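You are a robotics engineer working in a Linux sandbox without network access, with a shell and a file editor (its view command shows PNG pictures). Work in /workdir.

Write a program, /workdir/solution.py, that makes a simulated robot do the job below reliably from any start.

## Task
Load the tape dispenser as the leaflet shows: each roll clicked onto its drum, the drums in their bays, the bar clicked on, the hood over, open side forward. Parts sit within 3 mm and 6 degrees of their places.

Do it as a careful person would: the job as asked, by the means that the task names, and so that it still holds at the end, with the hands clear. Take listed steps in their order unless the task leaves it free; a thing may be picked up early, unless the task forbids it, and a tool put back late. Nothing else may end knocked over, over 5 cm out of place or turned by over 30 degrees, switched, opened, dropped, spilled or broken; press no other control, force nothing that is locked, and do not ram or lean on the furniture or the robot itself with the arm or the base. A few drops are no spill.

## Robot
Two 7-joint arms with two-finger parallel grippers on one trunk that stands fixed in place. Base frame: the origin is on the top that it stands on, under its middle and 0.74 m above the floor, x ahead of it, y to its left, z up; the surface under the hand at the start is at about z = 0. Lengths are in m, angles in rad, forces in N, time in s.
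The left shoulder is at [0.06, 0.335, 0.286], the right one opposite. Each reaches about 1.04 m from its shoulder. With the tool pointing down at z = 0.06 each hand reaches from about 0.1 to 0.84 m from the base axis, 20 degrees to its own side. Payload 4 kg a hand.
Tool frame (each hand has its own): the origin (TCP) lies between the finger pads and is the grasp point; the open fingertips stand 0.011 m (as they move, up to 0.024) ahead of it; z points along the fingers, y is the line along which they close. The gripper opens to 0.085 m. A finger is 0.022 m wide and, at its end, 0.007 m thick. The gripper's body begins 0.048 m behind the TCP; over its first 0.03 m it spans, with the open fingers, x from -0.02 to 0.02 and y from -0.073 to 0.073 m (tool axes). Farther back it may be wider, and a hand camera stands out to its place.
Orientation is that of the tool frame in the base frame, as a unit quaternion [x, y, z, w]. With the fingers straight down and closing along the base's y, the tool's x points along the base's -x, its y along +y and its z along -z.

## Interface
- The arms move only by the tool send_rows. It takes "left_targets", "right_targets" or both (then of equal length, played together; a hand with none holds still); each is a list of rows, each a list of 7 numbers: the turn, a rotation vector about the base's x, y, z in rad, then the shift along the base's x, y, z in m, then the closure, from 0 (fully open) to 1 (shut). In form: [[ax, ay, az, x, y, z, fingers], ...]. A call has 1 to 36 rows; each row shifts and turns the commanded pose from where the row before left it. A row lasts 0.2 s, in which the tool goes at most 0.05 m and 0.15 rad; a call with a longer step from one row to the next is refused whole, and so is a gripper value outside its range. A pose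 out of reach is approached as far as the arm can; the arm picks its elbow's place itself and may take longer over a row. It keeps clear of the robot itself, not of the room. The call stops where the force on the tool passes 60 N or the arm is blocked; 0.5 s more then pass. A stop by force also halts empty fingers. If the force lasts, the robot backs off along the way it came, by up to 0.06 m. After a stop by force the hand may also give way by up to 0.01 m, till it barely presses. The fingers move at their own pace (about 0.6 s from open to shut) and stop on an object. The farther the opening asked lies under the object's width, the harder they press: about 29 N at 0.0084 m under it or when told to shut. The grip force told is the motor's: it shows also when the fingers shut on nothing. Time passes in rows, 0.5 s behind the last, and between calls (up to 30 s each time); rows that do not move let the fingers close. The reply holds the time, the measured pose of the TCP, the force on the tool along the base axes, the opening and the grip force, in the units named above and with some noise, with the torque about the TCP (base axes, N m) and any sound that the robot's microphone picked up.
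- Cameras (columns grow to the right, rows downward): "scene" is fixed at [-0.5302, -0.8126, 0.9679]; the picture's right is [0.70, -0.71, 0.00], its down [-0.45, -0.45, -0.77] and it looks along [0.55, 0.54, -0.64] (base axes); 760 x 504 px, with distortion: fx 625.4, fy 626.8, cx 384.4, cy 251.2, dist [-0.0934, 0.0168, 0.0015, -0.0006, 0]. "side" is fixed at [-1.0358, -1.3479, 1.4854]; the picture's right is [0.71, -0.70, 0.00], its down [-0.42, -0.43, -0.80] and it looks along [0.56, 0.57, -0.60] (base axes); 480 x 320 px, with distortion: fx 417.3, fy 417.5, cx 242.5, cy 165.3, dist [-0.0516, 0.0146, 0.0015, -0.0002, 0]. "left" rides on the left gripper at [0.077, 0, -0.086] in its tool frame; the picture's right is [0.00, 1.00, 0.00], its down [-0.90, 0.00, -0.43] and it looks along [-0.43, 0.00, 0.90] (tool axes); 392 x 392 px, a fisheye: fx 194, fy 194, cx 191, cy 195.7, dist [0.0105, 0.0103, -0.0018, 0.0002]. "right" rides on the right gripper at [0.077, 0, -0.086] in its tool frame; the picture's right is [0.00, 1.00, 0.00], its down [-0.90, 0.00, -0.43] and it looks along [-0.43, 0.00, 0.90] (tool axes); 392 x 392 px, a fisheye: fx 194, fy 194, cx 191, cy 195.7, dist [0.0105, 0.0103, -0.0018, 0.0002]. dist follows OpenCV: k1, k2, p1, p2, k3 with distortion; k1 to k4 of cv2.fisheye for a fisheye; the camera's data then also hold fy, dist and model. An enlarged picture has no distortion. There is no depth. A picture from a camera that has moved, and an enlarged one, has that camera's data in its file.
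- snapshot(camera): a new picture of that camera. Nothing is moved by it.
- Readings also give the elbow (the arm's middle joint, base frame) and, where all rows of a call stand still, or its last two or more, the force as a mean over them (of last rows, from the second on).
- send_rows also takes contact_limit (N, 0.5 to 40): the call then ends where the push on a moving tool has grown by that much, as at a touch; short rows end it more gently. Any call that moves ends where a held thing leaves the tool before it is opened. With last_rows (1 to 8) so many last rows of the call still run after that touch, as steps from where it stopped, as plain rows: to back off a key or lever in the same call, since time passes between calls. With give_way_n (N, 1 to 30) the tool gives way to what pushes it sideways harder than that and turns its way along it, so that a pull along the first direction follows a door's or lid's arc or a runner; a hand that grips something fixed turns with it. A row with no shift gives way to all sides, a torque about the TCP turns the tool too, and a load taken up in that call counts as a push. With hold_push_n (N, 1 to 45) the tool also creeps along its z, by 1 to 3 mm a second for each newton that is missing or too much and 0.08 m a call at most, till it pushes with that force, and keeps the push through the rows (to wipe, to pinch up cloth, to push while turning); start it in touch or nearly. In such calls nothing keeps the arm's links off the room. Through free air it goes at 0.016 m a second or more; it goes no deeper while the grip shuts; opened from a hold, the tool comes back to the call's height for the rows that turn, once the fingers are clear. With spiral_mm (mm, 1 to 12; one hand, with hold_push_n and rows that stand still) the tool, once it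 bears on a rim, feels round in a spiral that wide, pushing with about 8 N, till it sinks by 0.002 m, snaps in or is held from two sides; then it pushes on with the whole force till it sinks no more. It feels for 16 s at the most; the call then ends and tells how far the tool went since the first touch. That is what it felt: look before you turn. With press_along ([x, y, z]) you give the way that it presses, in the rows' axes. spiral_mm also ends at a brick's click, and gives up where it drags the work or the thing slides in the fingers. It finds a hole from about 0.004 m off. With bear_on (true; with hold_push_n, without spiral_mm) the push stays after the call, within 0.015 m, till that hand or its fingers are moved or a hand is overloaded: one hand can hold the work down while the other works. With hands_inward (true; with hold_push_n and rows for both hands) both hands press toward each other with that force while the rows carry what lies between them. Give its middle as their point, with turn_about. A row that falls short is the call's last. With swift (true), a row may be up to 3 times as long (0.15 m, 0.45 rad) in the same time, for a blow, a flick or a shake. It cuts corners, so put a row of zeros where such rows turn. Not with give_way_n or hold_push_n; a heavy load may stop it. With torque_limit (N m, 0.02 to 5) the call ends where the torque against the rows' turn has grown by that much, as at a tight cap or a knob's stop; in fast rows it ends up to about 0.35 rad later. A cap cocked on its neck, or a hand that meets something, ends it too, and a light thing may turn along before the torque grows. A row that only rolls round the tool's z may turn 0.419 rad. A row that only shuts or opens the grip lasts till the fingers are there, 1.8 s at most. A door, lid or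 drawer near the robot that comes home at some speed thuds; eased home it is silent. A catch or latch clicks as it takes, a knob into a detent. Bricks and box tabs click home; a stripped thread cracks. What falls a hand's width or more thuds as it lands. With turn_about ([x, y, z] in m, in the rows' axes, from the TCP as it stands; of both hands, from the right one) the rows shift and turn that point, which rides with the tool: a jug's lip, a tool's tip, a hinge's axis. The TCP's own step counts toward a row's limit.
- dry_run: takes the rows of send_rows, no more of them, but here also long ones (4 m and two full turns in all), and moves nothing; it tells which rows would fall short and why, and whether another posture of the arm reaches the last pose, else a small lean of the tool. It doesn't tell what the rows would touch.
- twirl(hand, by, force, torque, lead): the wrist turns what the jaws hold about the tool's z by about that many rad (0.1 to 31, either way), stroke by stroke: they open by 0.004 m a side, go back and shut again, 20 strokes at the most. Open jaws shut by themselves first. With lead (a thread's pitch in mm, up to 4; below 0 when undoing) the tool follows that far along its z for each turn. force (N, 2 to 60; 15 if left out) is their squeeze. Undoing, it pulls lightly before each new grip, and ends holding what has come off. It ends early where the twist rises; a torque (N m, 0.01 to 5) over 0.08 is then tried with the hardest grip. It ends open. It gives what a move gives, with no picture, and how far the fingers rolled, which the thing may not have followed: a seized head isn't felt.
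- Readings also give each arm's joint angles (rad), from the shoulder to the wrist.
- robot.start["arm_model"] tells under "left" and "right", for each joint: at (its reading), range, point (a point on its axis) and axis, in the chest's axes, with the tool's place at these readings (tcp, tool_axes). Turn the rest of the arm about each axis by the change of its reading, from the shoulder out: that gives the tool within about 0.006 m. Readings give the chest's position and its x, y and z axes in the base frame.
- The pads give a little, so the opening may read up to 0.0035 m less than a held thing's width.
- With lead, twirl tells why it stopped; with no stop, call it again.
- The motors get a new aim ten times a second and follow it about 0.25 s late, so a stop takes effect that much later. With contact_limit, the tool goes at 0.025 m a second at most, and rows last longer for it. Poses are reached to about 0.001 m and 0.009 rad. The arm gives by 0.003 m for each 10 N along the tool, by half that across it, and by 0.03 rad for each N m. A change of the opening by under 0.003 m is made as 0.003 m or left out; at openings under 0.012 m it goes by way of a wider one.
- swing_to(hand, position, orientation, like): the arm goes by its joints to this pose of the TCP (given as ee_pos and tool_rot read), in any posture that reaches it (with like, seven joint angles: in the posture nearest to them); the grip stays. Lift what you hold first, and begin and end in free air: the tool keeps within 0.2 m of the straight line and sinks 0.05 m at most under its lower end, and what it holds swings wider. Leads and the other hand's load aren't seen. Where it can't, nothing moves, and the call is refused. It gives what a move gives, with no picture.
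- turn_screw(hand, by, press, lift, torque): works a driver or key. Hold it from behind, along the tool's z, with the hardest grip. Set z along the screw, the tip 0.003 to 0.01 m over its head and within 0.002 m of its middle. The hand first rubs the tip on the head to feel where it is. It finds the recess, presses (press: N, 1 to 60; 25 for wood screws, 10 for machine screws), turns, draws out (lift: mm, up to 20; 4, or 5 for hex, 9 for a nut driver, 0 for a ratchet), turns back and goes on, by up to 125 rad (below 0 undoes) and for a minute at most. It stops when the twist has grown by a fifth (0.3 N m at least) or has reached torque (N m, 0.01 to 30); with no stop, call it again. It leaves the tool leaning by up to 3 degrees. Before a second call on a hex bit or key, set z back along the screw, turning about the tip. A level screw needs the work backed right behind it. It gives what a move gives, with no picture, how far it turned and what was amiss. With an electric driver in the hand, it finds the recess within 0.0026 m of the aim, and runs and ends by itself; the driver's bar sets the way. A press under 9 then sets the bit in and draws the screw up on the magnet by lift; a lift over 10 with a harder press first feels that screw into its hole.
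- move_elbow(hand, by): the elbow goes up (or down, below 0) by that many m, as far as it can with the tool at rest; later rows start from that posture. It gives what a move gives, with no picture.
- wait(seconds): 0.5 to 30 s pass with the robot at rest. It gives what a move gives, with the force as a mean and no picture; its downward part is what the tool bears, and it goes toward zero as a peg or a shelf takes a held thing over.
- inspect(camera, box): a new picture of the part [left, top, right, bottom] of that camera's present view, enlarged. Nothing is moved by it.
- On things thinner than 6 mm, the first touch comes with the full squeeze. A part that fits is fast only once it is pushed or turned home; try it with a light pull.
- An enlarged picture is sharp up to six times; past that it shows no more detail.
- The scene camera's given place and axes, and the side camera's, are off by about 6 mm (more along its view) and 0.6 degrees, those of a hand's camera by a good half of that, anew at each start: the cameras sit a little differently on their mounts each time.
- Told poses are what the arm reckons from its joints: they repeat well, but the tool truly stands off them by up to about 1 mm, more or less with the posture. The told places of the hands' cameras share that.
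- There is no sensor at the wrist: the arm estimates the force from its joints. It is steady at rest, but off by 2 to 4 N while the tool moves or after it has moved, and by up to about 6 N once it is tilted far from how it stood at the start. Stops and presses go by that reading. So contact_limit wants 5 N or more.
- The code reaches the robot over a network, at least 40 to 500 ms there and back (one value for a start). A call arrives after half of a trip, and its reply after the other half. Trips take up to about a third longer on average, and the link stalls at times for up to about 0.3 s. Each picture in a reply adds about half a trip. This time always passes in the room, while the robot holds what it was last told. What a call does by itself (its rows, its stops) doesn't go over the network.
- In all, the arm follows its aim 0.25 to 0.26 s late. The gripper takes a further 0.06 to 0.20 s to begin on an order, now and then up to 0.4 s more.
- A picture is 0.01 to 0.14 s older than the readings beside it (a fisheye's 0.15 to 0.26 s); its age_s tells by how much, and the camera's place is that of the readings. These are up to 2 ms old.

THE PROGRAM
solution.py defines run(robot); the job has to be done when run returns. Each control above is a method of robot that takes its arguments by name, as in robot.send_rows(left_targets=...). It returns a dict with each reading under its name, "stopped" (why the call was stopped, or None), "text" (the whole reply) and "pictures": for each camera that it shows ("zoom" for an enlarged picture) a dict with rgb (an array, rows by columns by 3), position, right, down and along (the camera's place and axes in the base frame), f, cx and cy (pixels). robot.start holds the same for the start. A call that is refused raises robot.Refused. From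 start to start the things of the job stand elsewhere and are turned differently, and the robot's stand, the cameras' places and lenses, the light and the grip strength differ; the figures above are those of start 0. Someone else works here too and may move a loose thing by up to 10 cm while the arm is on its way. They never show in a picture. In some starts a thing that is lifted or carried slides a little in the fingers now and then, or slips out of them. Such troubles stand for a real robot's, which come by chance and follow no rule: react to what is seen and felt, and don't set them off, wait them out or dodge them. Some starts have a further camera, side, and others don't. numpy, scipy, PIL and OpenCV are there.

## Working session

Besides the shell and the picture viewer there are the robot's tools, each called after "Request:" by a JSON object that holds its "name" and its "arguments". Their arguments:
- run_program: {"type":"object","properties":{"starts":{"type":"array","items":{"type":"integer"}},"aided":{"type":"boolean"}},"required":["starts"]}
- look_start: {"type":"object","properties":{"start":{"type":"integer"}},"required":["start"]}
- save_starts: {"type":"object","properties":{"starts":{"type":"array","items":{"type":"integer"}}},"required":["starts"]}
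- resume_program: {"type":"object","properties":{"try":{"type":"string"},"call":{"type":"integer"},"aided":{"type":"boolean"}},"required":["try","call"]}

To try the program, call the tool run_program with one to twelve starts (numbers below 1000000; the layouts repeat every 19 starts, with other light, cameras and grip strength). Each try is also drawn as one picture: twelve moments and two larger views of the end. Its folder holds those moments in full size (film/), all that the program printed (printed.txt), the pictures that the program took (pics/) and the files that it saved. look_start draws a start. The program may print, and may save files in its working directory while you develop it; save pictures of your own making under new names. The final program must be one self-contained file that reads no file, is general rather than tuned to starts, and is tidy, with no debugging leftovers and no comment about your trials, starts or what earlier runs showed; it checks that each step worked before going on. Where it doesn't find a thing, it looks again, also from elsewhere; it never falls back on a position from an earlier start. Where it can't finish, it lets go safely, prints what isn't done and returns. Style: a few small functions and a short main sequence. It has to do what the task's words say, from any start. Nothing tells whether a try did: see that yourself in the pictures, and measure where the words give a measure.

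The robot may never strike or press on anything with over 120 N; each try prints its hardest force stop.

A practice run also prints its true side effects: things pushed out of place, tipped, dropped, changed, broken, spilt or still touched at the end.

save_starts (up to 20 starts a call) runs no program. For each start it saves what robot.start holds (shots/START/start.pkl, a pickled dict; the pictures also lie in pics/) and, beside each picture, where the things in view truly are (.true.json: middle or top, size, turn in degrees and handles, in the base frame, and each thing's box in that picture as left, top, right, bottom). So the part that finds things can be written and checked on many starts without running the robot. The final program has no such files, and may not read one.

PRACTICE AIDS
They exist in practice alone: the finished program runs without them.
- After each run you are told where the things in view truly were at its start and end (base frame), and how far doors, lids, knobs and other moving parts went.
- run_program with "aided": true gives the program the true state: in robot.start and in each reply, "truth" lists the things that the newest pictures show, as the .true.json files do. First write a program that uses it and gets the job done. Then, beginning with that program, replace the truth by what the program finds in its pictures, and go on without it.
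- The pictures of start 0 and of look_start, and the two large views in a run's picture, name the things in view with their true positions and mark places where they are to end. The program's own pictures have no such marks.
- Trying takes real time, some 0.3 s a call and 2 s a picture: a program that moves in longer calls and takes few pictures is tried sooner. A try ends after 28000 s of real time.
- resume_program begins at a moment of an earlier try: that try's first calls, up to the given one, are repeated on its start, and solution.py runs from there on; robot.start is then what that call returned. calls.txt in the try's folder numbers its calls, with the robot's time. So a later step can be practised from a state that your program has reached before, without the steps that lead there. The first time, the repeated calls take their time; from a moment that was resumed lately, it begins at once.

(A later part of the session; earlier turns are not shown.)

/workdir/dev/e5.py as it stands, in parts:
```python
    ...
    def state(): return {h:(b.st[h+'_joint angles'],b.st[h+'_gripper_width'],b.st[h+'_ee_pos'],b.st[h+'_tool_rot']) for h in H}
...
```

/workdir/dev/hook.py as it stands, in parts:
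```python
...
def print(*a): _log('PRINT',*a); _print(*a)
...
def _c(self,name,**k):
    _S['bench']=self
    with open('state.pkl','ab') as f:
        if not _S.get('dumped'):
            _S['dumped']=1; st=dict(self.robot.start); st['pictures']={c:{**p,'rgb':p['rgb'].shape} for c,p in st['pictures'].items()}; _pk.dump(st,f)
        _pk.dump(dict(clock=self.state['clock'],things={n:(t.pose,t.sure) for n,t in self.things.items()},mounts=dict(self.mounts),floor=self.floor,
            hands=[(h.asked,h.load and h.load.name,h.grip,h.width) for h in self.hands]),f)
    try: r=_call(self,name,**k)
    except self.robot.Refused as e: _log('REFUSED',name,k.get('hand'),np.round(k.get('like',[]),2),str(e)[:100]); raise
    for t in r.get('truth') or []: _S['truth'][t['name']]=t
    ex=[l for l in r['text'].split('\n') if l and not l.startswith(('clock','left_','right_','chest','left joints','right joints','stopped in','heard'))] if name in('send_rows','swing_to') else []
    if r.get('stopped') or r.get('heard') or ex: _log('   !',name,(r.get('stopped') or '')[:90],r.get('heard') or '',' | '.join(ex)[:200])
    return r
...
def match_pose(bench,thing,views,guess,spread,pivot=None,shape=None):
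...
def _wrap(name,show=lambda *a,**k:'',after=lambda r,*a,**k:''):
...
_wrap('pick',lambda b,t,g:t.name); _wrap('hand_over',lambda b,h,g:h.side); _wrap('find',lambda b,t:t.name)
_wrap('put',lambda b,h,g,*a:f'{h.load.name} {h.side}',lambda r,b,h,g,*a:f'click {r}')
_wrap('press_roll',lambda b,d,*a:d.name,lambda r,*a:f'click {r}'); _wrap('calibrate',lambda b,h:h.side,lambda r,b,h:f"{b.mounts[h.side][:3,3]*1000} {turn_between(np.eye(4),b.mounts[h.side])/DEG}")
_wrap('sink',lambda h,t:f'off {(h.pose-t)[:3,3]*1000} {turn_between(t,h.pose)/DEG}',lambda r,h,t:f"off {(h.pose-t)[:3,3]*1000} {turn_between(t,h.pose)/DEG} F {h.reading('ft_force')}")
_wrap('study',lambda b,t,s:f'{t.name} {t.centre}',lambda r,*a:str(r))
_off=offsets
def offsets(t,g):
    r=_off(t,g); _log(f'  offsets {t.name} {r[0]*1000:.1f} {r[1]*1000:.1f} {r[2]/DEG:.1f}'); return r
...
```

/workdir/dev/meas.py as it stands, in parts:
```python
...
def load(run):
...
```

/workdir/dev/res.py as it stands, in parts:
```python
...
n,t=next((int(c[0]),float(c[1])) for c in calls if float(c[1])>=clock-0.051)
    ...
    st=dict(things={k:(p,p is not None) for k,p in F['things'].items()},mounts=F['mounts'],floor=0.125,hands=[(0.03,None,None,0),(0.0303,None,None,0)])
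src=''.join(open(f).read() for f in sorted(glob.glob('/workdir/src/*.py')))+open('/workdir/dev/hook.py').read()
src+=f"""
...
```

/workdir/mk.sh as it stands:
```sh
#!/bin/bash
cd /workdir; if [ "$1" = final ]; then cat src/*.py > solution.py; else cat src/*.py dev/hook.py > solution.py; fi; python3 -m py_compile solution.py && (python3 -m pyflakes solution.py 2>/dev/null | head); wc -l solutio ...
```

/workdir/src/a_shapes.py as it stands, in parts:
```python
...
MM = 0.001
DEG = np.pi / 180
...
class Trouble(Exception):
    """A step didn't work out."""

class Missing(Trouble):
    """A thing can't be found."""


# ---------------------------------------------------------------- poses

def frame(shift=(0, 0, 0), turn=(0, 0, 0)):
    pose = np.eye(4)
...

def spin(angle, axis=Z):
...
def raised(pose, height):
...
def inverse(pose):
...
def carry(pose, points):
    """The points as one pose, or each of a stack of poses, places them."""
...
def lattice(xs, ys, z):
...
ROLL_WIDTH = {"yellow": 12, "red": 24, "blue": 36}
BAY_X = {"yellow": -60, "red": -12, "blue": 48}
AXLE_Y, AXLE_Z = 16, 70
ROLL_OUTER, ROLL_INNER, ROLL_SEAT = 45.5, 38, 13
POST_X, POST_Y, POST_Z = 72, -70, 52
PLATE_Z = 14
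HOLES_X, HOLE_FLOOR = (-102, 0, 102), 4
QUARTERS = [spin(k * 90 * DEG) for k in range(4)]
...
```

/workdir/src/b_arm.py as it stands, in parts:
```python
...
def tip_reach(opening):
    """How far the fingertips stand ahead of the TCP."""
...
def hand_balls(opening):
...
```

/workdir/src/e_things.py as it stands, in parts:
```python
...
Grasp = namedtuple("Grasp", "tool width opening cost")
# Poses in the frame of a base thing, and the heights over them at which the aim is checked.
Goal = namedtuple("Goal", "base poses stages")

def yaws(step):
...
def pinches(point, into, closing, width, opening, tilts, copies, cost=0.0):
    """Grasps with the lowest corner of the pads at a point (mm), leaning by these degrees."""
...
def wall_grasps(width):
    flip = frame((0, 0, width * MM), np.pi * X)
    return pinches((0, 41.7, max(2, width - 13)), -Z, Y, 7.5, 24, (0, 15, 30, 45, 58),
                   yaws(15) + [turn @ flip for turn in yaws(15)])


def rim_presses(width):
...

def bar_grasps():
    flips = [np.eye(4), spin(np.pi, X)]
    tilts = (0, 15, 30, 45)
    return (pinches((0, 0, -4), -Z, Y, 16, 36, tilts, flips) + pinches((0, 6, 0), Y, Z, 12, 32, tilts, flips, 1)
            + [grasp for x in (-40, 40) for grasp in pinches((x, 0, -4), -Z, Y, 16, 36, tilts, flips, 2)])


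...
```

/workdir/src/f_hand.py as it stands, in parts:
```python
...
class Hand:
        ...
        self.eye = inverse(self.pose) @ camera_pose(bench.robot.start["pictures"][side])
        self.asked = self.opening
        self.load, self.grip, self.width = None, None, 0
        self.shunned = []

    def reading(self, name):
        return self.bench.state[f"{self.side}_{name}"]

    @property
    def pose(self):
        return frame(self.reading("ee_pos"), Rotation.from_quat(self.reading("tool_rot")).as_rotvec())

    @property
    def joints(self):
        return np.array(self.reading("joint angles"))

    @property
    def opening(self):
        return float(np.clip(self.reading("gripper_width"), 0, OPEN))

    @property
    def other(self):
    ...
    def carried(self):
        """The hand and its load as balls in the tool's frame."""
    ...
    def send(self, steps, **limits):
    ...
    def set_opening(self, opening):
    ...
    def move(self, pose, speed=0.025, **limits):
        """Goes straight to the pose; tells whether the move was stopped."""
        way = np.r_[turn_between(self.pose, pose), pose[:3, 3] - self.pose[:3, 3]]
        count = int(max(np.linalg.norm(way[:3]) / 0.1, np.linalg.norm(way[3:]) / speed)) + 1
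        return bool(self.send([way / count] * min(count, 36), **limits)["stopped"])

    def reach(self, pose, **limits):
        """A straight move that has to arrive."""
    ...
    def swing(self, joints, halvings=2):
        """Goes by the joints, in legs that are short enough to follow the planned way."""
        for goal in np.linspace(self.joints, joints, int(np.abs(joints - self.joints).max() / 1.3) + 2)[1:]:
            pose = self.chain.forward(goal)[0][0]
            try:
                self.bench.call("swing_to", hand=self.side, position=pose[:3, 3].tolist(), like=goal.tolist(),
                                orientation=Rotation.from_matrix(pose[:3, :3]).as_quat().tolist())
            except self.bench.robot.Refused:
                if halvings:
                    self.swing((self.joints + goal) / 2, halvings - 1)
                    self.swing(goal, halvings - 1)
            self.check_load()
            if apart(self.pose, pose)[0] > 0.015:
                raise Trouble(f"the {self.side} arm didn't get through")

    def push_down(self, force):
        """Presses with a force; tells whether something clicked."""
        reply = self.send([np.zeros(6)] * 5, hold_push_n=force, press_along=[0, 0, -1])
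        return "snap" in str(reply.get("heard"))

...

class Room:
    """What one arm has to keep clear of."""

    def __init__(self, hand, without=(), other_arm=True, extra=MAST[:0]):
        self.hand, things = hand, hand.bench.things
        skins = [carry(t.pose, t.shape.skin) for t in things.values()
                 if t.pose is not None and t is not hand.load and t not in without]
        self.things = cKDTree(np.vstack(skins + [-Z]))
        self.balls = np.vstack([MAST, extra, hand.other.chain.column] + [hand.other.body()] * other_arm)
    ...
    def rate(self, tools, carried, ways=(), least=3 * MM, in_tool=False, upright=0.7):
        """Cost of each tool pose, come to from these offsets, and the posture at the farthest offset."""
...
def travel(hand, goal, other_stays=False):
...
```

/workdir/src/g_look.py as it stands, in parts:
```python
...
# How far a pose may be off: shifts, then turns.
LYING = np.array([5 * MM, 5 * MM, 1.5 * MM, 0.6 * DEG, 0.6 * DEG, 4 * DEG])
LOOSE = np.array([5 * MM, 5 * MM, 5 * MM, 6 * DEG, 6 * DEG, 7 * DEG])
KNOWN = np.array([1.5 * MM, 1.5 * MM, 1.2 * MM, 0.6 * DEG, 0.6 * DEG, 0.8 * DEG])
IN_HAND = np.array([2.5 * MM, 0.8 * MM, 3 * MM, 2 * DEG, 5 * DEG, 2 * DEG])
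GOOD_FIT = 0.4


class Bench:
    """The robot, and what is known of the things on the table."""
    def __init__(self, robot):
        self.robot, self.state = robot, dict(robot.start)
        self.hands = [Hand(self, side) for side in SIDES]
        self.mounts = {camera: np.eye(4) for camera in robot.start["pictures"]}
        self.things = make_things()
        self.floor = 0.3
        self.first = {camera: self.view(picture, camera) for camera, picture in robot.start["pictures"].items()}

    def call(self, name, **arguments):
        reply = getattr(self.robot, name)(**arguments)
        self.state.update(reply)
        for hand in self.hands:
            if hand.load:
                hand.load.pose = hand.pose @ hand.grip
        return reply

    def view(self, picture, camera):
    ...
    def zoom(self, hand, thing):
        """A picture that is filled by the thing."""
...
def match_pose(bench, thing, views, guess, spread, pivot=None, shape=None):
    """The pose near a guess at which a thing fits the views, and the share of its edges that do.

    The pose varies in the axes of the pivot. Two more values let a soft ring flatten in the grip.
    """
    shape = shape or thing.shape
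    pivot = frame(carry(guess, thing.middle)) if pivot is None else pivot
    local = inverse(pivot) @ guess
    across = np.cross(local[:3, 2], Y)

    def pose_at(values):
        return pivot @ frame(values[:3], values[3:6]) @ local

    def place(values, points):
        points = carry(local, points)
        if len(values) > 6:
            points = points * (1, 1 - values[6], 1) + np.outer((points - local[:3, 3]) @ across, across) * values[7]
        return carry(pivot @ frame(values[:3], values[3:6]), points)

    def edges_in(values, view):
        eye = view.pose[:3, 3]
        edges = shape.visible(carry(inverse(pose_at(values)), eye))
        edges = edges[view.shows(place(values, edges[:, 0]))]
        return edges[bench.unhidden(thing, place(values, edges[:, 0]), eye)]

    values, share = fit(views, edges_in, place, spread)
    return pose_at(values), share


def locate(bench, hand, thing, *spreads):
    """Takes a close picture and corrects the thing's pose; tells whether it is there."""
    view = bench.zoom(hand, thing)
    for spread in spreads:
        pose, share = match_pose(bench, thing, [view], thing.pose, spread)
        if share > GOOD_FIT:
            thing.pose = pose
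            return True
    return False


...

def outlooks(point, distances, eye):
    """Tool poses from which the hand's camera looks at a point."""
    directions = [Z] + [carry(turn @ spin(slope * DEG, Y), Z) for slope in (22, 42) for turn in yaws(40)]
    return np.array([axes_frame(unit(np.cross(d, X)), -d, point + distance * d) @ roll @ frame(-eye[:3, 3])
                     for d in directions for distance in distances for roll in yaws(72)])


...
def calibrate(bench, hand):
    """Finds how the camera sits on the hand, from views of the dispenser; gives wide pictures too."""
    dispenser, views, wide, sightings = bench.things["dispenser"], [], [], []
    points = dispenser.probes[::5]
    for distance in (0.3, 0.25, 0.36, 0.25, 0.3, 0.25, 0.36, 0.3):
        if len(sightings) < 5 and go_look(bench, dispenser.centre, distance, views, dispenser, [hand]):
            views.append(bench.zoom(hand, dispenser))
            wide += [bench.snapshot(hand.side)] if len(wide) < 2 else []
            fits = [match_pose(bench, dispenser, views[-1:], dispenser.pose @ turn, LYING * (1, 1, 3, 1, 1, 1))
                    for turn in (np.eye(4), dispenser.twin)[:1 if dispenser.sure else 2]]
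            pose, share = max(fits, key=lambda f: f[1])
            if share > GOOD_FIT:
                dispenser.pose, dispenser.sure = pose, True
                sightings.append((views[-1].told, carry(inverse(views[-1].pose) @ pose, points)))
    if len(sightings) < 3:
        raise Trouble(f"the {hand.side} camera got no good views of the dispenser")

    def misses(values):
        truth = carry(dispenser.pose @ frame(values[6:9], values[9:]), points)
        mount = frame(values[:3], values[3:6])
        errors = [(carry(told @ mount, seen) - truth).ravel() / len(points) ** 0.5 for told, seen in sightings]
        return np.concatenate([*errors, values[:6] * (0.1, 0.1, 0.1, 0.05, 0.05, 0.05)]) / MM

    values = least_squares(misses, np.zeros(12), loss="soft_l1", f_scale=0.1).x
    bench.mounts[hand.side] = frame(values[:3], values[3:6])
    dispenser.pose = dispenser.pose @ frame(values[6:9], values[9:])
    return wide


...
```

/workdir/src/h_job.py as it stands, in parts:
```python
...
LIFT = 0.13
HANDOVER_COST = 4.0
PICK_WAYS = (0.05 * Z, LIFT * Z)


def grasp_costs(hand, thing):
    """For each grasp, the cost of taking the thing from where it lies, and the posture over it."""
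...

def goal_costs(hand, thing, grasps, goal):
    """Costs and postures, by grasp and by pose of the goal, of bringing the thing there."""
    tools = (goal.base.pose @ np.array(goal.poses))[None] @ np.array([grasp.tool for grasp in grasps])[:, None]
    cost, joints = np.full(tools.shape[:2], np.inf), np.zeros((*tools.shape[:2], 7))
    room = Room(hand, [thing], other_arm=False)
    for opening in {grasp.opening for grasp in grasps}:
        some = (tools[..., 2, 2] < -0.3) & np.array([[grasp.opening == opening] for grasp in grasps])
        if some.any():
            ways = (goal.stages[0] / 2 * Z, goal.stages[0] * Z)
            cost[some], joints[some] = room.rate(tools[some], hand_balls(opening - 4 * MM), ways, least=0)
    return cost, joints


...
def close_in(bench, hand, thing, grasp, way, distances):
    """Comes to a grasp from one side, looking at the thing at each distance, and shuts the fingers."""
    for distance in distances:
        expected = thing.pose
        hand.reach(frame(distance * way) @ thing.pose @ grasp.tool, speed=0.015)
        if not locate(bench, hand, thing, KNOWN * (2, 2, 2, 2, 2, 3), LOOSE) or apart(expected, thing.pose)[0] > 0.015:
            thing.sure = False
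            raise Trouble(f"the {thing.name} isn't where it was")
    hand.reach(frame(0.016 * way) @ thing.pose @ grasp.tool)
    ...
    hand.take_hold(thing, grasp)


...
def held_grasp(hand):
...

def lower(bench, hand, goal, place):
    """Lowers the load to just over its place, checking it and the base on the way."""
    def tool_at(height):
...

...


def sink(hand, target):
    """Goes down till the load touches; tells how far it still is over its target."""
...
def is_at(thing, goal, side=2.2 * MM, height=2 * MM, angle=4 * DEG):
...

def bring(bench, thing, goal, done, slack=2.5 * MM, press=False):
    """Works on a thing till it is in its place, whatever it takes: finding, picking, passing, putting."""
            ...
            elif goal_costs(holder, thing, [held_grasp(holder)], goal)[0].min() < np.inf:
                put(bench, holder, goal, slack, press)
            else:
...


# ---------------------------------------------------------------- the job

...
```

View /workdir/view/a.png

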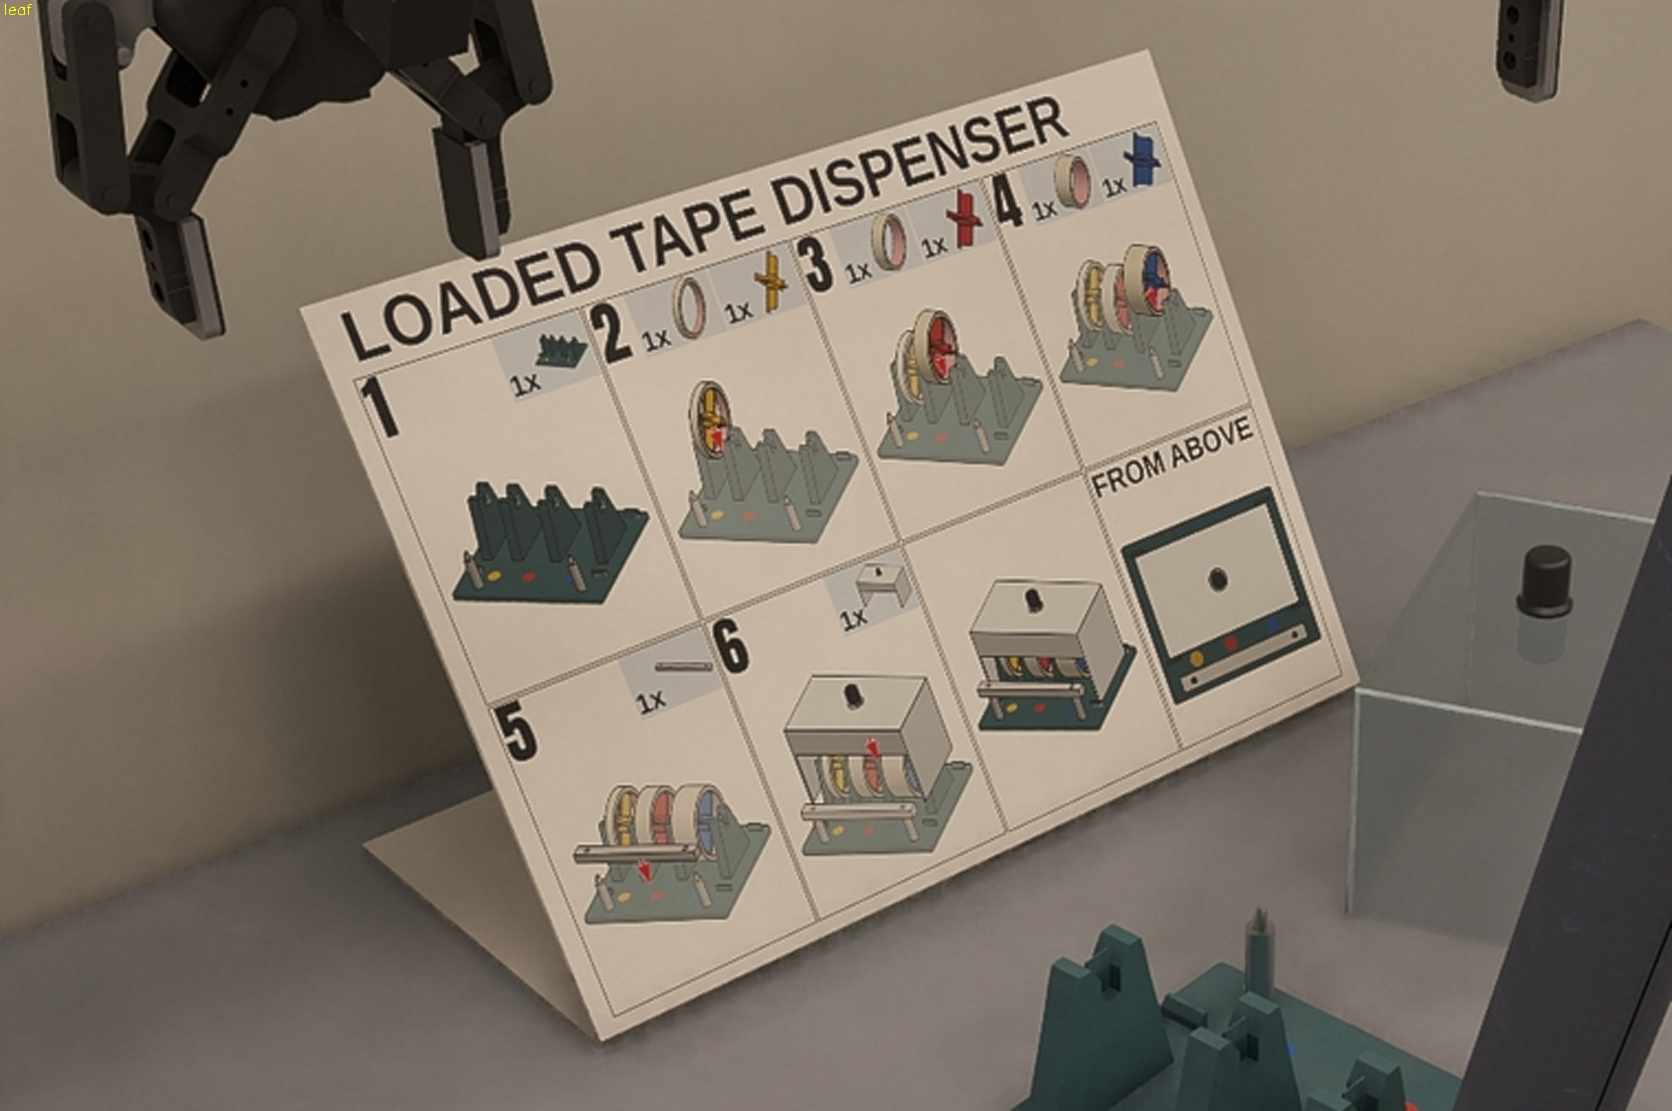

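View /workdir/view/lay.png

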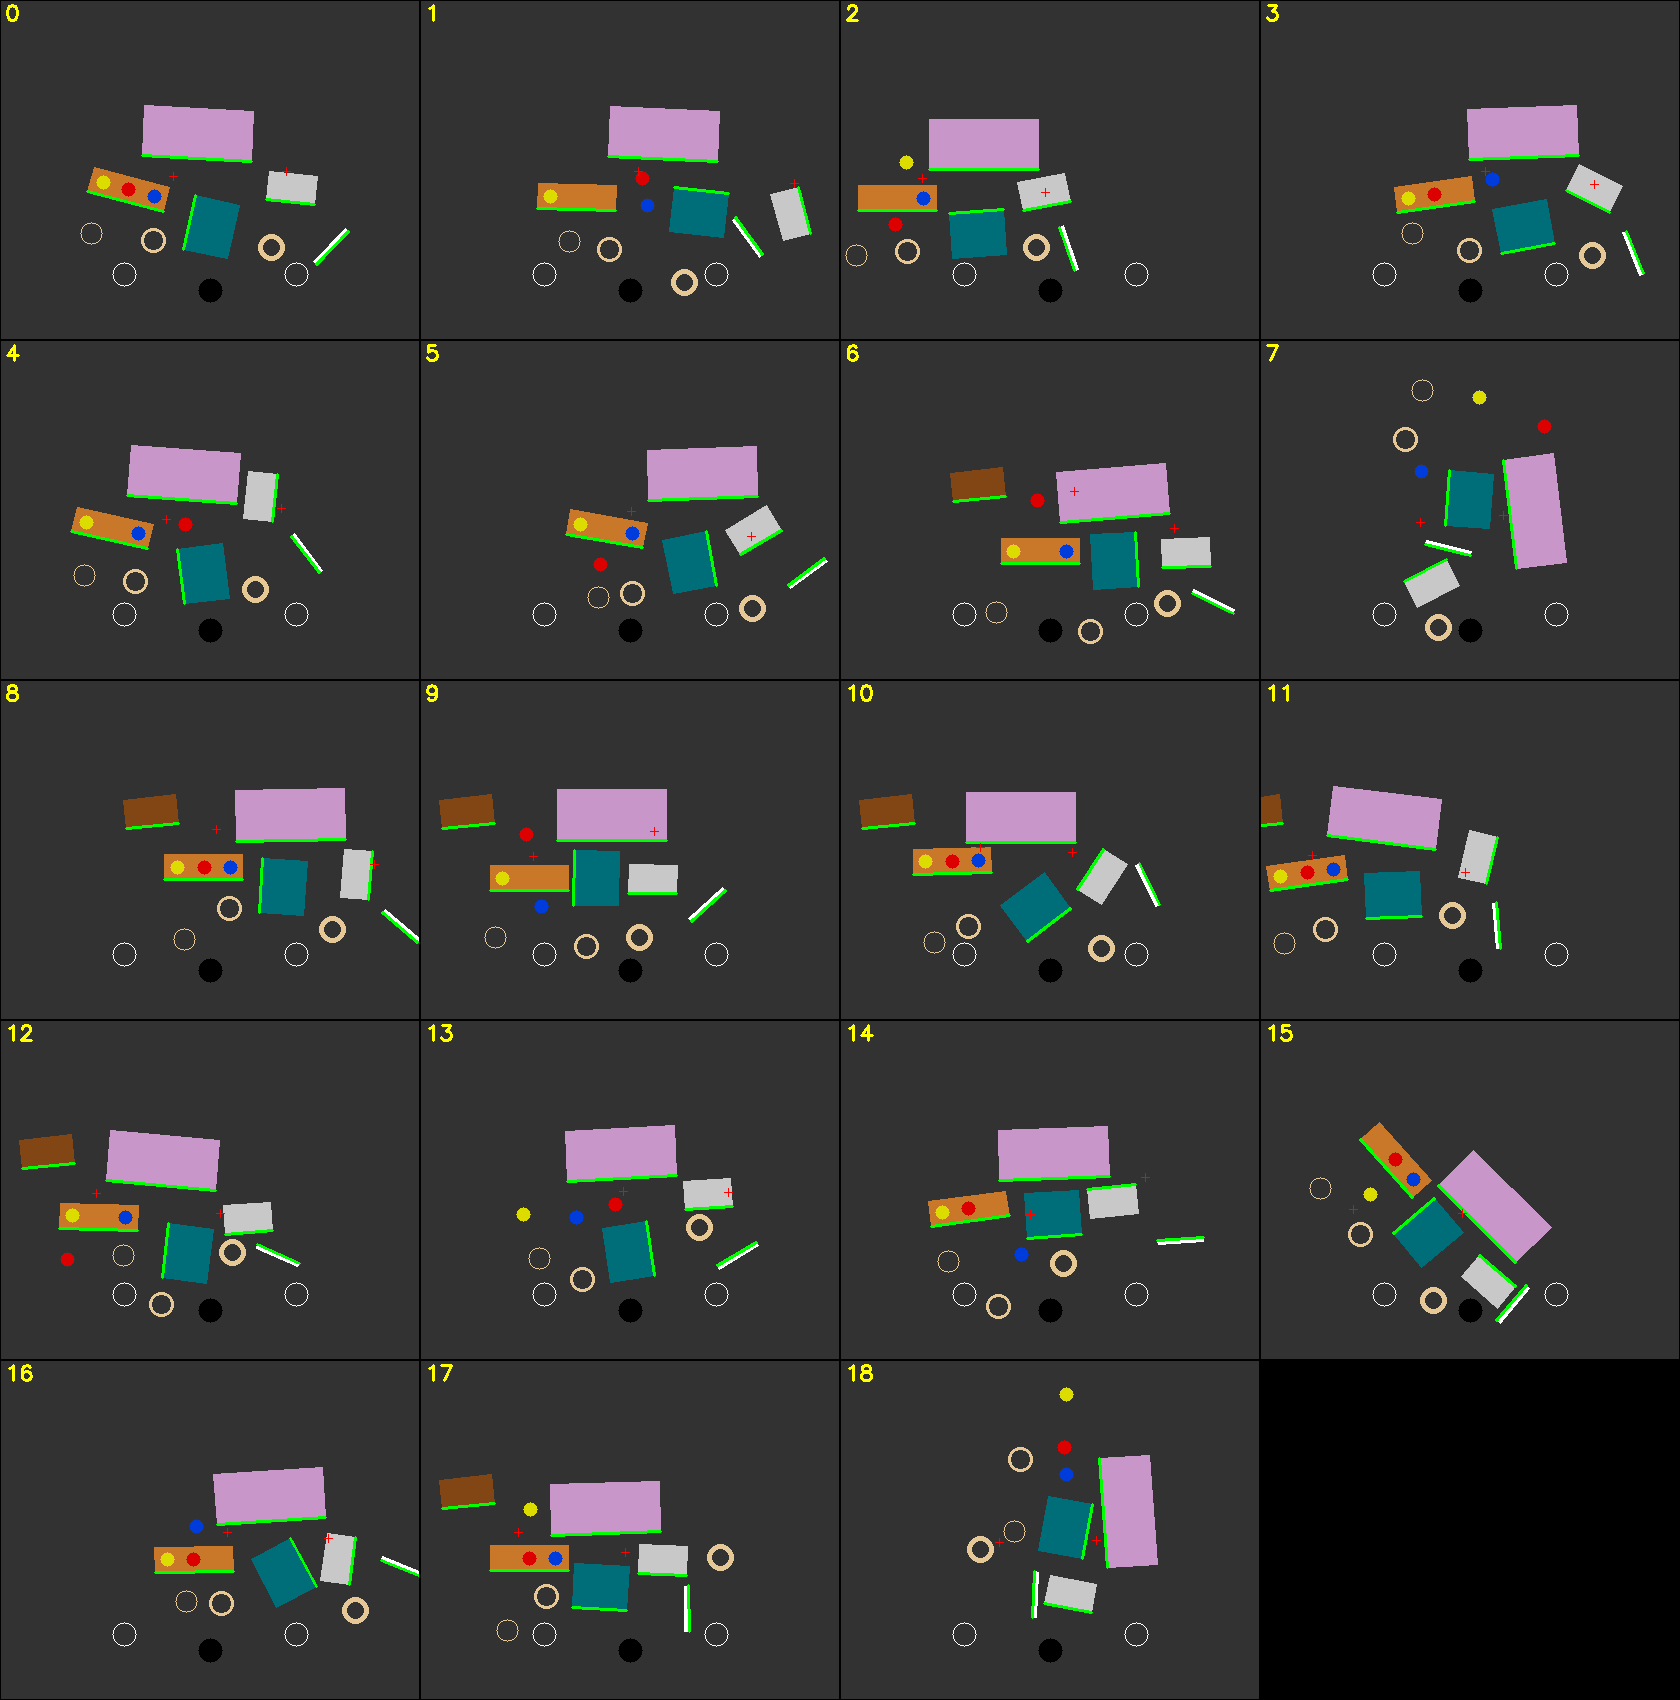

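```bash
cd /workdir && python3 - <<'EOF'
import re
def sub(path,old,new,count=1):
    s=open(path).read(); assert old in s,(path,old); open(path,'w').write(s.replace(old,new,count))
sub('src/a_shapes.py','''class Missing(Trouble):
    """A thing can't be found."""
''','''class Missing(Trouble):
    """A thing can't be found."""


class Refusal(Trouble):
    """The robot won't do a call."""
''')
e='src/e_things.py'
sub(e,'''# Poses in the frame of a base thing, and the heights over them at which the aim is checked.
Goal = namedtuple("Goal", "base poses stages")''','''# Poses in the frame of a base thing, the heights over them at which the aim is checked,
# and how far over them a thing may come to rest.
Goal = namedtuple("Goal", "base poses stages slack")''')
sub(e,"max(2, width - 13)), -Z, Y, 7.5, 24,","max(2, width - 26)), -Z, Y, 8, 17,")
sub(e,'''def bar_grasps():''','''def bar_presses():
    return pinches((0, 0, 6), -Z, X, 4, 4, (0, 15, 30), [np.eye(4)]) + pinches(
        (0, 0, 6), -Z, Y, 0, 0, (0, 15, 30, 45), [np.eye(4)], 0.5)


def bar_grasps():''')
f='src/f_hand.py'
sub(f,'''        count = int(max(np.linalg.norm(way[:3]) / 0.1, np.linalg.norm(way[3:]) / speed)) + 1
        return bool(self.send([way / count] * min(count, 36), **limits)["stopped"])''','''        count = min(36, int(max(np.linalg.norm(way[:3]) / 0.1, np.linalg.norm(way[3:]) / speed)) + 1)
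        return bool(self.send([way / count] * count, **limits)["stopped"])''')
sub(f,"except self.bench.robot.Refused:","except Refusal:")
s=open(f).read()
a=s.index("    def push_down"); b=s.index("class Room")
s=s[:a]+'''    def shut_gently(self, width):
        """Grips with a few newtons only, so that a ring stays nearly round."""
        for under in (1.6, 2.0, 1.3, 1.8, 1.0, 2.3, 0.7, 1.5):
            self.set_opening(width + 5 * MM)
            self.set_opening(width - under * MM)
            if 2 < self.squeeze < 7.5:
                return
            width = self.opening + 0.3 * MM

    def take_hold(self, thing, grasp):
        if thing.soft:
            self.shut_gently(grasp.width + 0.4 * MM)
        else:
            self.set_opening(0)
        if abs(self.opening - grasp.width) > 3.5 * MM or self.squeeze < 1:
            self.set_opening(grasp.opening)
            thing.sure = False
            raise Trouble(f"the fingers missed the {thing.name}")
        self.load, self.grip, self.width = thing, inverse(self.pose) @ thing.pose, self.opening

    def let_go(self, opening):
        self.load = None
        self.set_opening(opening)

    def check_load(self):
        if self.load and (self.opening < self.width / 2 or self.squeeze < 0.5):
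            thing, self.load = self.load, None
            thing.sure = False
            raise Trouble(f"the {thing.name} slipped out")


'''+s[b:]
s=s.replace('''    @property
    def other(self):''','''    @property
    def squeeze(self):
        return self.reading("finger_force")

    @property
    def other(self):''')
open(f,'w').write(s)
g='src/g_look.py'
sub(g,"LYING = np.array([5 * MM, 5 * MM, 1.5 * MM,","LYING = np.array([5 * MM, 5 * MM, 2.5 * MM,")
sub(g,"GOOD_FIT = 0.4\n","TUMBLED = LOOSE * (1, 1, 1, 2.2, 2.2, 1.5)\n# Shares of a model's edges that are found in a picture.\nGOOD_FIT, SURE_FIT = 0.4, 0.72\n")
sub(g,'''        self.floor = 0.3
''','''        self.floor, self.sounds = 0.3, ""
''')
sub(g,'''        reply = getattr(self.robot, name)(**arguments)
        self.state.update(reply)
''','''        try:
            reply = getattr(self.robot, name)(**arguments)
        except self.robot.Refused as refusal:
            raise Refusal(str(refusal)) from refusal
        self.state.update(reply)
        self.sounds += str(reply.get("heard") or "")
''')
sub(g,"Two more values let a soft ring flatten in the grip.","A seventh value lets a soft ring flatten in the grip.")
sub(g,"    across = np.cross(local[:3, 2], Y)\n","    middle = carry(local, thing.middle)\n")
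sub(g,"points = points * (1, 1 - values[6], 1) + np.outer((points - local[:3, 3]) @ across, across) * values[7]","points = middle + (points - middle) * (1, 1 - values[6], 1)")
s=open(g).read()
a=s.index("def locate(bench"); b=s.index("def outlooks")
s=s[:a]+'''def best_match(bench, thing, view, spreads, pivot=None):
    """Corrects a thing's pose, searching ever wider till the fit is sure; tells whether it is there."""
    pose, share = None, GOOD_FIT
    for k, spread in enumerate(spreads):
        if share < SURE_FIT:
            found, fitting = match_pose(bench, thing, [view], thing.pose, spread, pivot)
            if fitting - 0.04 * k > share:
                pose, share = found, fitting - 0.04 * k
    if pose is not None:
        thing.pose = pose
    return pose is not None


def locate(bench, hand, thing, *spreads):
    return best_match(bench, thing, bench.zoom(hand, thing), spreads)


def locate_load(bench, hand):
    """Measures how the load sits in the fingers."""
    thing, view = hand.load, bench.zoom(hand, hand.load)
    hand.check_load()
    pivot = hand.pose @ frame(Z * (tip_reach(hand.opening) - 5 * MM))
    spreads = [IN_HAND * (k, 1, k, 1, k, 1) for k in (1, 3)]
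    if thing.soft:
        spreads = [np.r_[spread * (1, 3, 1, 1, 1, 1), 0.05] for spread in spreads]
    found = best_match(bench, thing, view, spreads, pivot)
    hand.grip = inverse(hand.pose) @ thing.pose
    return found


'''+s[b:]
s=s.replace("LYING * (1, 1, 3, 1, 1, 1)","LYING * (1, 1, 2, 1, 1, 1)")
open(g,'w').write(s)

h='src/h_job.py'
s=open(h).read()
s=s.replace('''            cost[some], joints[some] = room.rate(tools[some], hand_balls(opening - 4 * MM), ways, least=0)
    return cost, joints
''','''            cost[some], joints[some] = room.rate(tools[some], hand_balls(opening - 4 * MM), ways, least=0)
    return cost + 5 * thing.soft * off_diagonal(goal.base, tools), joints
''')
s=s.replace('''def goal_costs(''','''def off_diagonal(drum, tools):
    """0 where the fingers close midway between a drum's spokes, 1 where they close along a spoke."""
    closing = tools[..., :3, 1] @ drum.pose[:3, :3]
    return (closing[..., 0] ** 2 - closing[..., 1] ** 2) ** 2


def goal_costs(''',1)
s=s.replace("KNOWN * (2, 2, 2, 2, 2, 3), LOOSE) or","KNOWN * (2, 2, 2, 2, 2, 3), LOOSE, TUMBLED) or")
a=s.index("def lower(bench"); b=s.index("def offsets")
s=s[:a]+'''def sink(hand, target, slack):
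    """Goes down till something is touched; tells whether the tool came within slack of the target."""
    for limit in (6, 8):
        hand.move(raised(target, -1 * MM), speed=0.0025, contact_limit=limit)
        hand.check_load()
        if hand.pose[2, 3] - target[2, 3] < slack:
            return True
    return False


def take_aim(bench, hand, goal, place):
    """Looks at the load and at its base, and lines them up; gives the tool's pose for the place."""
    if not locate_load(bench, hand):
        raise Trouble(f"the {hand.load.name} can't be made out in the hand")
    if not locate(bench, hand, goal.base, KNOWN, LYING):
        goal.base.sure = False
        raise Trouble(f"the {goal.base.name} isn't where it was")
    target = goal.base.pose @ place @ inverse(hand.grip)
    for _ in range(3):
        off = carry(target @ hand.grip, hand.load.probes) - carry(hand.load.pose, hand.load.probes)
        if np.abs(off[:, :2]).max() > 0.45 * MM:
            hand.move(raised(target, -off[:, 2].mean()), speed=0.005)
    return target


def lower(bench, hand, goal, place):
    """Lowers the load stage by stage. Where it catches on an edge, it is tried a little to the side."""
    stages, nudges = [*goal.stages[1:], 0], list(NUDGES)
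    hand.reach(raised(goal.base.pose @ place @ inverse(hand.grip), goal.stages[0]))
    while stages:
        target, height = take_aim(bench, hand, goal, frame(nudges[0]) @ place), hand.pose[2, 3]
        if sink(hand, raised(target, stages[0]), goal.slack):
            stages.pop(0)
            continue
        hand.move(raised(hand.pose, min(height - hand.pose[2, 3], 0.014)), speed=0.005)
        nudges.pop(0)
        if not nudges:
            raise Trouble(f"the {hand.load.name} catches on something")


def back_off(hand, grasp):
    hand.let_go(grasp.opening - 4 * MM)
    hand.reach(raised(hand.pose, 0.03), speed=0.006)
    hand.reach(raised(hand.pose, 0.065))


def put(bench, hand, goal):
    """Sets the load in its place, lets go, and looks where it has come to lie."""
    thing, grasp = hand.load, held_grasp(hand)
    cost, joints = goal_costs(hand, thing, [grasp], goal)
    k = np.argmin(cost[0])
    travel(hand, joints[0, k])
    lower(bench, hand, goal, goal.poses[k])
    thing.sure = False
    back_off(hand, grasp)
    thing.pose = raised(goal.base.pose @ goal.poses[k], (6 * MM - 2 * thing.middle[2]) * thing.soft)
    thing.sure = locate(bench, hand, thing, KNOWN * (1, 1, 2, 4, 4, 4), LOOSE, TUMBLED, TUMBLED)


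def set_down(bench, hand):
    """Lays the load on a free part of the table."""
    thing, grasp, leaflet = hand.load, held_grasp(hand), bench.things["leaflet"]
    spots = np.array(lattice(np.arange(-0.5, 0.51, 0.05), np.arange(-0.45, -0.17, 0.05), 0))
    free = Room(hand, [thing]).things.query(carry(leaflet.pose, spots))[0] - np.abs(thing.probes[:, :2]).max()
    poses = [frame(spot) @ turn @ rest for spot in spots[np.argsort(-free)[:24]] for turn in yaws(45)
             for rest, _ in thing.rests]
    cost, joints = goal_costs(hand, thing, [grasp], Goal(leaflet, poses, (LIFT,), 0))
    k = np.argmin(cost[0])
    if cost[0, k] == np.inf:
        raise Trouble(f"there is no place to lay the {thing.name} down")
    travel(hand, joints[0, k])
    sink(hand, leaflet.pose @ poses[k] @ grasp.tool, 3 * MM)
    thing.sure = False
    back_off(hand, grasp)


def rise(bench):
    """Takes both hands up out of the things."""
    for hand in bench.hands:
        lowest = carry(hand.pose, hand.carried()[:, :3])[:, 2].min()
        if lowest < bench.floor:
            hand.move(raised(hand.pose, bench.floor + 0.01 - lowest), speed=0.012)


'''+s[b:]
s=s.replace("PICK_WAYS = (0.05 * Z, LIFT * Z)\n","PICK_WAYS = (0.05 * Z, LIFT * Z)\nNUDGES = np.array([(0, 0, 0), (1, 0, 0), (-1, 0, 0), (0, 1, 0), (0, -1, 0), (2, 0.7, 0), (-2, -0.7, 0),\n                   (-0.7, 2, 0), (0.7, -2, 0)]) * MM\n")
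s=s.replace("def bring(bench, thing, goal, done, slack=2.5 * MM, press=False):","def bring(bench, thing, goal, done):").replace("put(bench, holder, goal, slack, press)","put(bench, holder, goal)")
a=s.index("# ---------------------------------------------------------------- the job")
s=s[:a]+'''def press(bench, thing, base, place, presses):
    """Presses a thing home on its base with the fingertips; tells whether it clicked."""
    tools, choices = base.pose @ place @ np.array([grasp.tool for grasp in presses]), []
    for hand in bench.hands:
        room = Room(hand, [thing, base], other_arm=False)
        cost, joints = room.rate(tools, hand_balls(presses[0].opening), PICK_WAYS)
        cost += [grasp.cost for grasp in presses] + 0.3 * thing.soft * off_diagonal(base, tools)
        choices.append((cost.min(), hand, presses[cost.argmin()], joints[cost.argmin()]))
    cost, hand, grasp, joints = min(choices, key=lambda choice: choice[0])
    if cost == np.inf:
        raise Trouble(f"no way to press on the {thing.name}")
    hand.set_opening(grasp.opening)
    travel(hand, joints)
    hand.reach(raised(hand.pose, -0.06))
    if not locate(bench, hand, base, KNOWN, LYING):
        base.sure = thing.sure = False
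        raise Trouble(f"the {base.name} isn't where it was")
    target, bench.sounds = base.pose @ place @ grasp.tool, ""
    hand.reach(raised(target, 0.04))
    sink(hand, raised(target, -2 * MM), 6 * MM)
    for force in (24, 34, 42):
        if "snap" not in bench.sounds:
            hand.send([np.zeros(6)] * 5, hold_push_n=force, press_along=[0, 0, -1])
    hand.reach(raised(hand.pose, 0.09))
    return "snap" in bench.sounds


def insist(bench, step, *arguments):
    """Does a step, and does it again if it goes wrong."""
    for tries_left in range(3, -1, -1):
        try:
            return step(bench, *arguments)
        except Trouble as trouble:
            if not tries_left:
                raise
            print(f"{trouble}; beginning the step anew")
            clear_hands(bench)


def clear_hands(bench):
    rise(bench)
    for hand in bench.hands:
        for _ in range(3):
            try:
                if hand.load:
                    set_down(bench, hand)
            except Trouble as trouble:
                print(trouble)
            rise(bench)


# ---------------------------------------------------------------- the job

def hole_goal(board, x):
    places = [frame((x * MM, 0, HOLE_FLOOR * MM)) @ turn for turn in yaws(15)]
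    return Goal(board, places, (0.11, 0.018), 3 * MM)


def stand_in_board(bench, drum, width):
    """Sees to it that the drum stands in a hole of the board where it can be worked on."""
    board = bench.things["board"]
    others = [t.centre for t in bench.things.values() if t.grasps and t is not drum and t.pose is not None
              and not t.soft]
    choices = []
    for x in HOLES_X:
        goal = hole_goal(board, x)
        tools = board.pose @ goal.poses[0] @ np.array([grasp.tool for grasp in rim_presses(width)])
        if min(np.linalg.norm((centre - tools[:, :3, 3].mean(0))[:2]) for centre in others) > 0.075:
            cost = min(Room(hand, [drum], False).rate(tools, hand_balls(0.074), PICK_WAYS)[0].min()
                       for hand in bench.hands)
            choices.append((min(cost, 50) - 4 * is_at(drum, goal, 5 * MM, 6 * MM, 6 * DEG), x))
    if not choices:
        raise Trouble("no hole of the board is free")
    goal = hole_goal(board, min(choices)[1])
    bring(bench, drum, goal, lambda: is_at(drum, goal, 5 * MM, 6 * MM, 6 * DEG))


def load_drum(bench, colour):
    """Clicks the roll onto its drum, which from then on count as one thing."""
    width = ROLL_WIDTH[colour]
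    drum, roll, loaded = map(bench.things.get, (f"{colour} drum", f"{width} mm roll", f"loaded {colour} drum"))
    stand_in_board(bench, drum, width)
    mouth = ROLL_SEAT + width - 5.5
    ends = (frame(mouth * MM * Z), frame((mouth + width) * MM * Z, np.pi * X))
    goal = Goal(drum, [turn @ end for turn in yaws(15) for end in ends], (0.1, 0.014), 4.5 * MM)
    bring(bench, roll, goal, lambda: is_at(roll, goal, 3 * MM, (width + 2) * MM, 8 * DEG))
    if not press(bench, roll, drum, np.eye(4), rim_presses(width)):
        drum.sure = roll.sure = False
        raise Trouble(f"the {roll.name} didn't click")
    loaded.pose, loaded.sure = drum.pose, True
    for part in (drum, roll):
        part.pose, part.sure = None, False


def fill_bay(bench, colour):
    half = (ROLL_SEAT + ROLL_WIDTH[colour] / 2) * MM
    seat = frame((BAY_X[colour] * MM - half, AXLE_Y * MM, AXLE_Z * MM), np.pi / 2 * Y)
    goal = Goal(bench.things["dispenser"], [seat @ turn for turn in yaws(10)], (0.11, 0.026), 2.5 * MM)
    loaded = bench.things[f"loaded {colour} drum"]
    if loaded.pose is None:
        load_drum(bench, colour)
    bring(bench, loaded, goal, lambda: is_at(loaded, goal))


def fit_bar(bench):
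    bar, seat = bench.things["bar"], frame((0, POST_Y * MM, (POST_Z + 6) * MM))
    places = [seat @ turn @ flip for turn in QUARTERS[::2] for flip in (np.eye(4), spin(np.pi, X))]
    goal = Goal(bench.things["dispenser"], places, (0.085, 0.02), 6 * MM)
    bring(bench, bar, goal, lambda: is_at(bar, goal, height=6 * MM))
    if not press(bench, bar, goal.base, seat, bar_presses()):
        bar.sure = False
        raise Trouble("the bar didn't click")


def fit_hood(bench):
    hood, seat = bench.things["hood"], frame((0, AXLE_Y * MM, PLATE_Z * MM))
    goal = Goal(bench.things["dispenser"], [seat], (0.12, 0.078, 0.014), 2.5 * MM)
    bring(bench, hood, goal, lambda: is_at(hood, goal))


def run(robot):
    bench = Bench(robot)
    steps = {"finding the parts": (survey,),
             **{f"the {colour} drum with its roll": (fill_bay, colour) for colour in ROLL_WIDTH},
             "the bar": (fit_bar,), "the hood": (fit_hood,)}
    for name in list(steps):
        try:
            insist(bench, *steps[name])
        except Trouble as trouble:
            print(f"Giving up: {trouble}. Not done: {', '.join(steps)}.")
            break
        del steps[name]
    clear_hands(bench)
'''
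open(h,'w').write(s)
k='dev/hook.py'
s=open(k).read()
s=s.replace("except self.robot.Refused as e:","except Refusal as e:")
s=s.replace("_wrap('put',lambda b,h,g,*a:f'{h.load.name} {h.side}',lambda r,b,h,g,*a:f'click {r}')","_wrap('put',lambda b,h,g,*a:f'{h.load.name} {h.side}'); _wrap('set_down',lambda b,h:h.side)")
s=s.replace("_wrap('press_roll'","_wrap('press'").replace("lambda h,t:f'off","lambda h,t,s:f'off").replace("lambda r,h,t:f\"off","lambda r,h,t,s:f\"{r} off")
s=s.replace("k.get('hand'),np.round","k.get('hand'),np.round").replace("'chest',","'chest','left joints allow','right joints allow',")
open(k,'w').write(s)
EOF
./mk.sh; cat > dev/r3.py <<'EOF'
def body(b):
    for c in ('red','blue'): insist(b,fill_bay,c)
    insist(b,fit_bar); insist(b,fit_hood); clear_hands(b)
EOF
python3 dev/res.py 008 311.0 dev/r3.py
```

```text
1773 solution.py
008_start0 call 150 at 311.0
```

Request:
{"name": "resume_program", "arguments": {"try": "008_start0", "call": 150, "aided": true}}

```text
start 0: the program ran to its end; ended at 1047 s after 293 calls; force stops 0; side effects: none; picture: runs/016_start0/film.png
truly, at the start (base frame, m): bench tape dispenser middle [0.244, -0.004, 0.042], turned 168.0 degrees; yellow drum middle [0.416, 0.412, 0.023], turned -105.0 degrees; red drum middle [0.389, 0.314, 0.029], turned -105.0 degrees; blue drum middle [0.362, 0.216, 0.035], turned -105.0 degrees; clear dust hood middle [0.394, -0.314, 0.068], turned -96.0 degrees; narrow tape roll middle [0.22, 0.457, 0.006], turned -78.0 degrees; medium tape roll middle [0.194, 0.219, 0.012], turned 33.0 degrees; wide tape roll middle [0.167, -0.235, 0.018], turned -107.0 degrees; tape rest bar middle [0.168, -0.464, 0.006], turned -44.0 degrees; leaflet middle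 [0.603, 0.048, 0.133], turned -93.0 degrees; loading board middle [0.389, 0.314, 0.007], turned -105.0 degrees
truly, at the end (base frame, m): bench tape dispenser middle [0.244, -0.004, 0.042], turned 168.0 degrees; yellow drum middle [0.299, -0.033, 0.07], turned -103.0 degrees; red drum middle [0.219, 0.18, 0.024], turned 42.0 degrees; blue drum middle [0.362, 0.217, 0.035], turned -105.0 degrees; clear dust hood middle [0.394, -0.314, 0.068], turned -96.0 degrees; narrow tape roll middle [0.299, -0.033, 0.07], turned -103.0 degrees; medium tape roll middle [0.216, 0.323, 0.012], turned 158.0 degrees; wide tape roll middle [0.167, -0.235, 0.018], turned -107.0 degrees; tape rest bar middle [0.168, -0.464, 0.006], turned -44.0 degrees; loading board middle [0.387, 0.315, 0.007], turned -105.0 degrees; leaflet middle [0.603, 0.048, 0.133], turned -93.0 degrees
np.degrees(np.arccos(-p[2,2])):.0f}deg'
no way to pass the 24 mm roll from hand to hand; trying again
no way to pass the 24 mm roll from hand to hand; trying again
no way to pass the 24 mm roll from hand to hand; trying again
no way to pass the 24 mm roll from hand to hand; trying again
no way to pass the 24 mm roll from hand to hand; trying again
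no way to pass the 24 mm roll from hand to hand; trying again
no way to pass the 24 mm roll from hand to hand; trying again
the 24 mm roll wouldn't go into its place; beginning the step anew
no way to pass the red drum from hand to hand; trying again
no way to pass the red drum from hand to hand; trying again
no way to pass the red drum from hand to hand; trying again
no way to pass the red drum from hand to hand; trying again
no way to pass the red drum from hand to hand; trying again
no way to pass the red drum from hand to hand; trying again
no way to pass the red drum from hand to hand; trying again
no way to pass the red drum from hand to hand; trying again
no way to pass the red drum from hand to hand; trying again
no way to pass the red drum from hand to hand; trying again
no way to pass the red drum from hand to hand; trying again
no way to pass the red drum from hand to hand; trying again
no way to pass the red drum from hand to hand; trying again
no way to pass the red drum from hand to hand; trying again
no way to pass the red drum from hand to hand; trying again
the red drum wouldn't go into its place; beginning the step anew
no way to pass the red drum from hand to hand; trying again
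no way to pass the red drum from hand to hand; trying again
no way to pass the red drum from hand to hand; trying again
no way to pass the red drum from hand to hand; trying again
no way to pass the red drum from hand to hand; trying again
no way to pass the red drum from hand to hand; trying again
no way to pass the red drum from hand to hand; trying again
no way to pass the red drum from hand to hand; trying again
no way to pass the red drum from hand to hand; trying again
no way to pass the red drum from hand to hand; trying again
no way to pass the red drum from hand to hand; trying again
no way to pass the red drum from hand to hand; trying again
no way to pass the red drum from hand to hand; trying again
no way to pass the red drum from hand to hand; trying again
the red drum wouldn't go into its place; beginning the step anew
the red drum isn't where it was; trying again
EXC Missing("the red drum can't be found")
```

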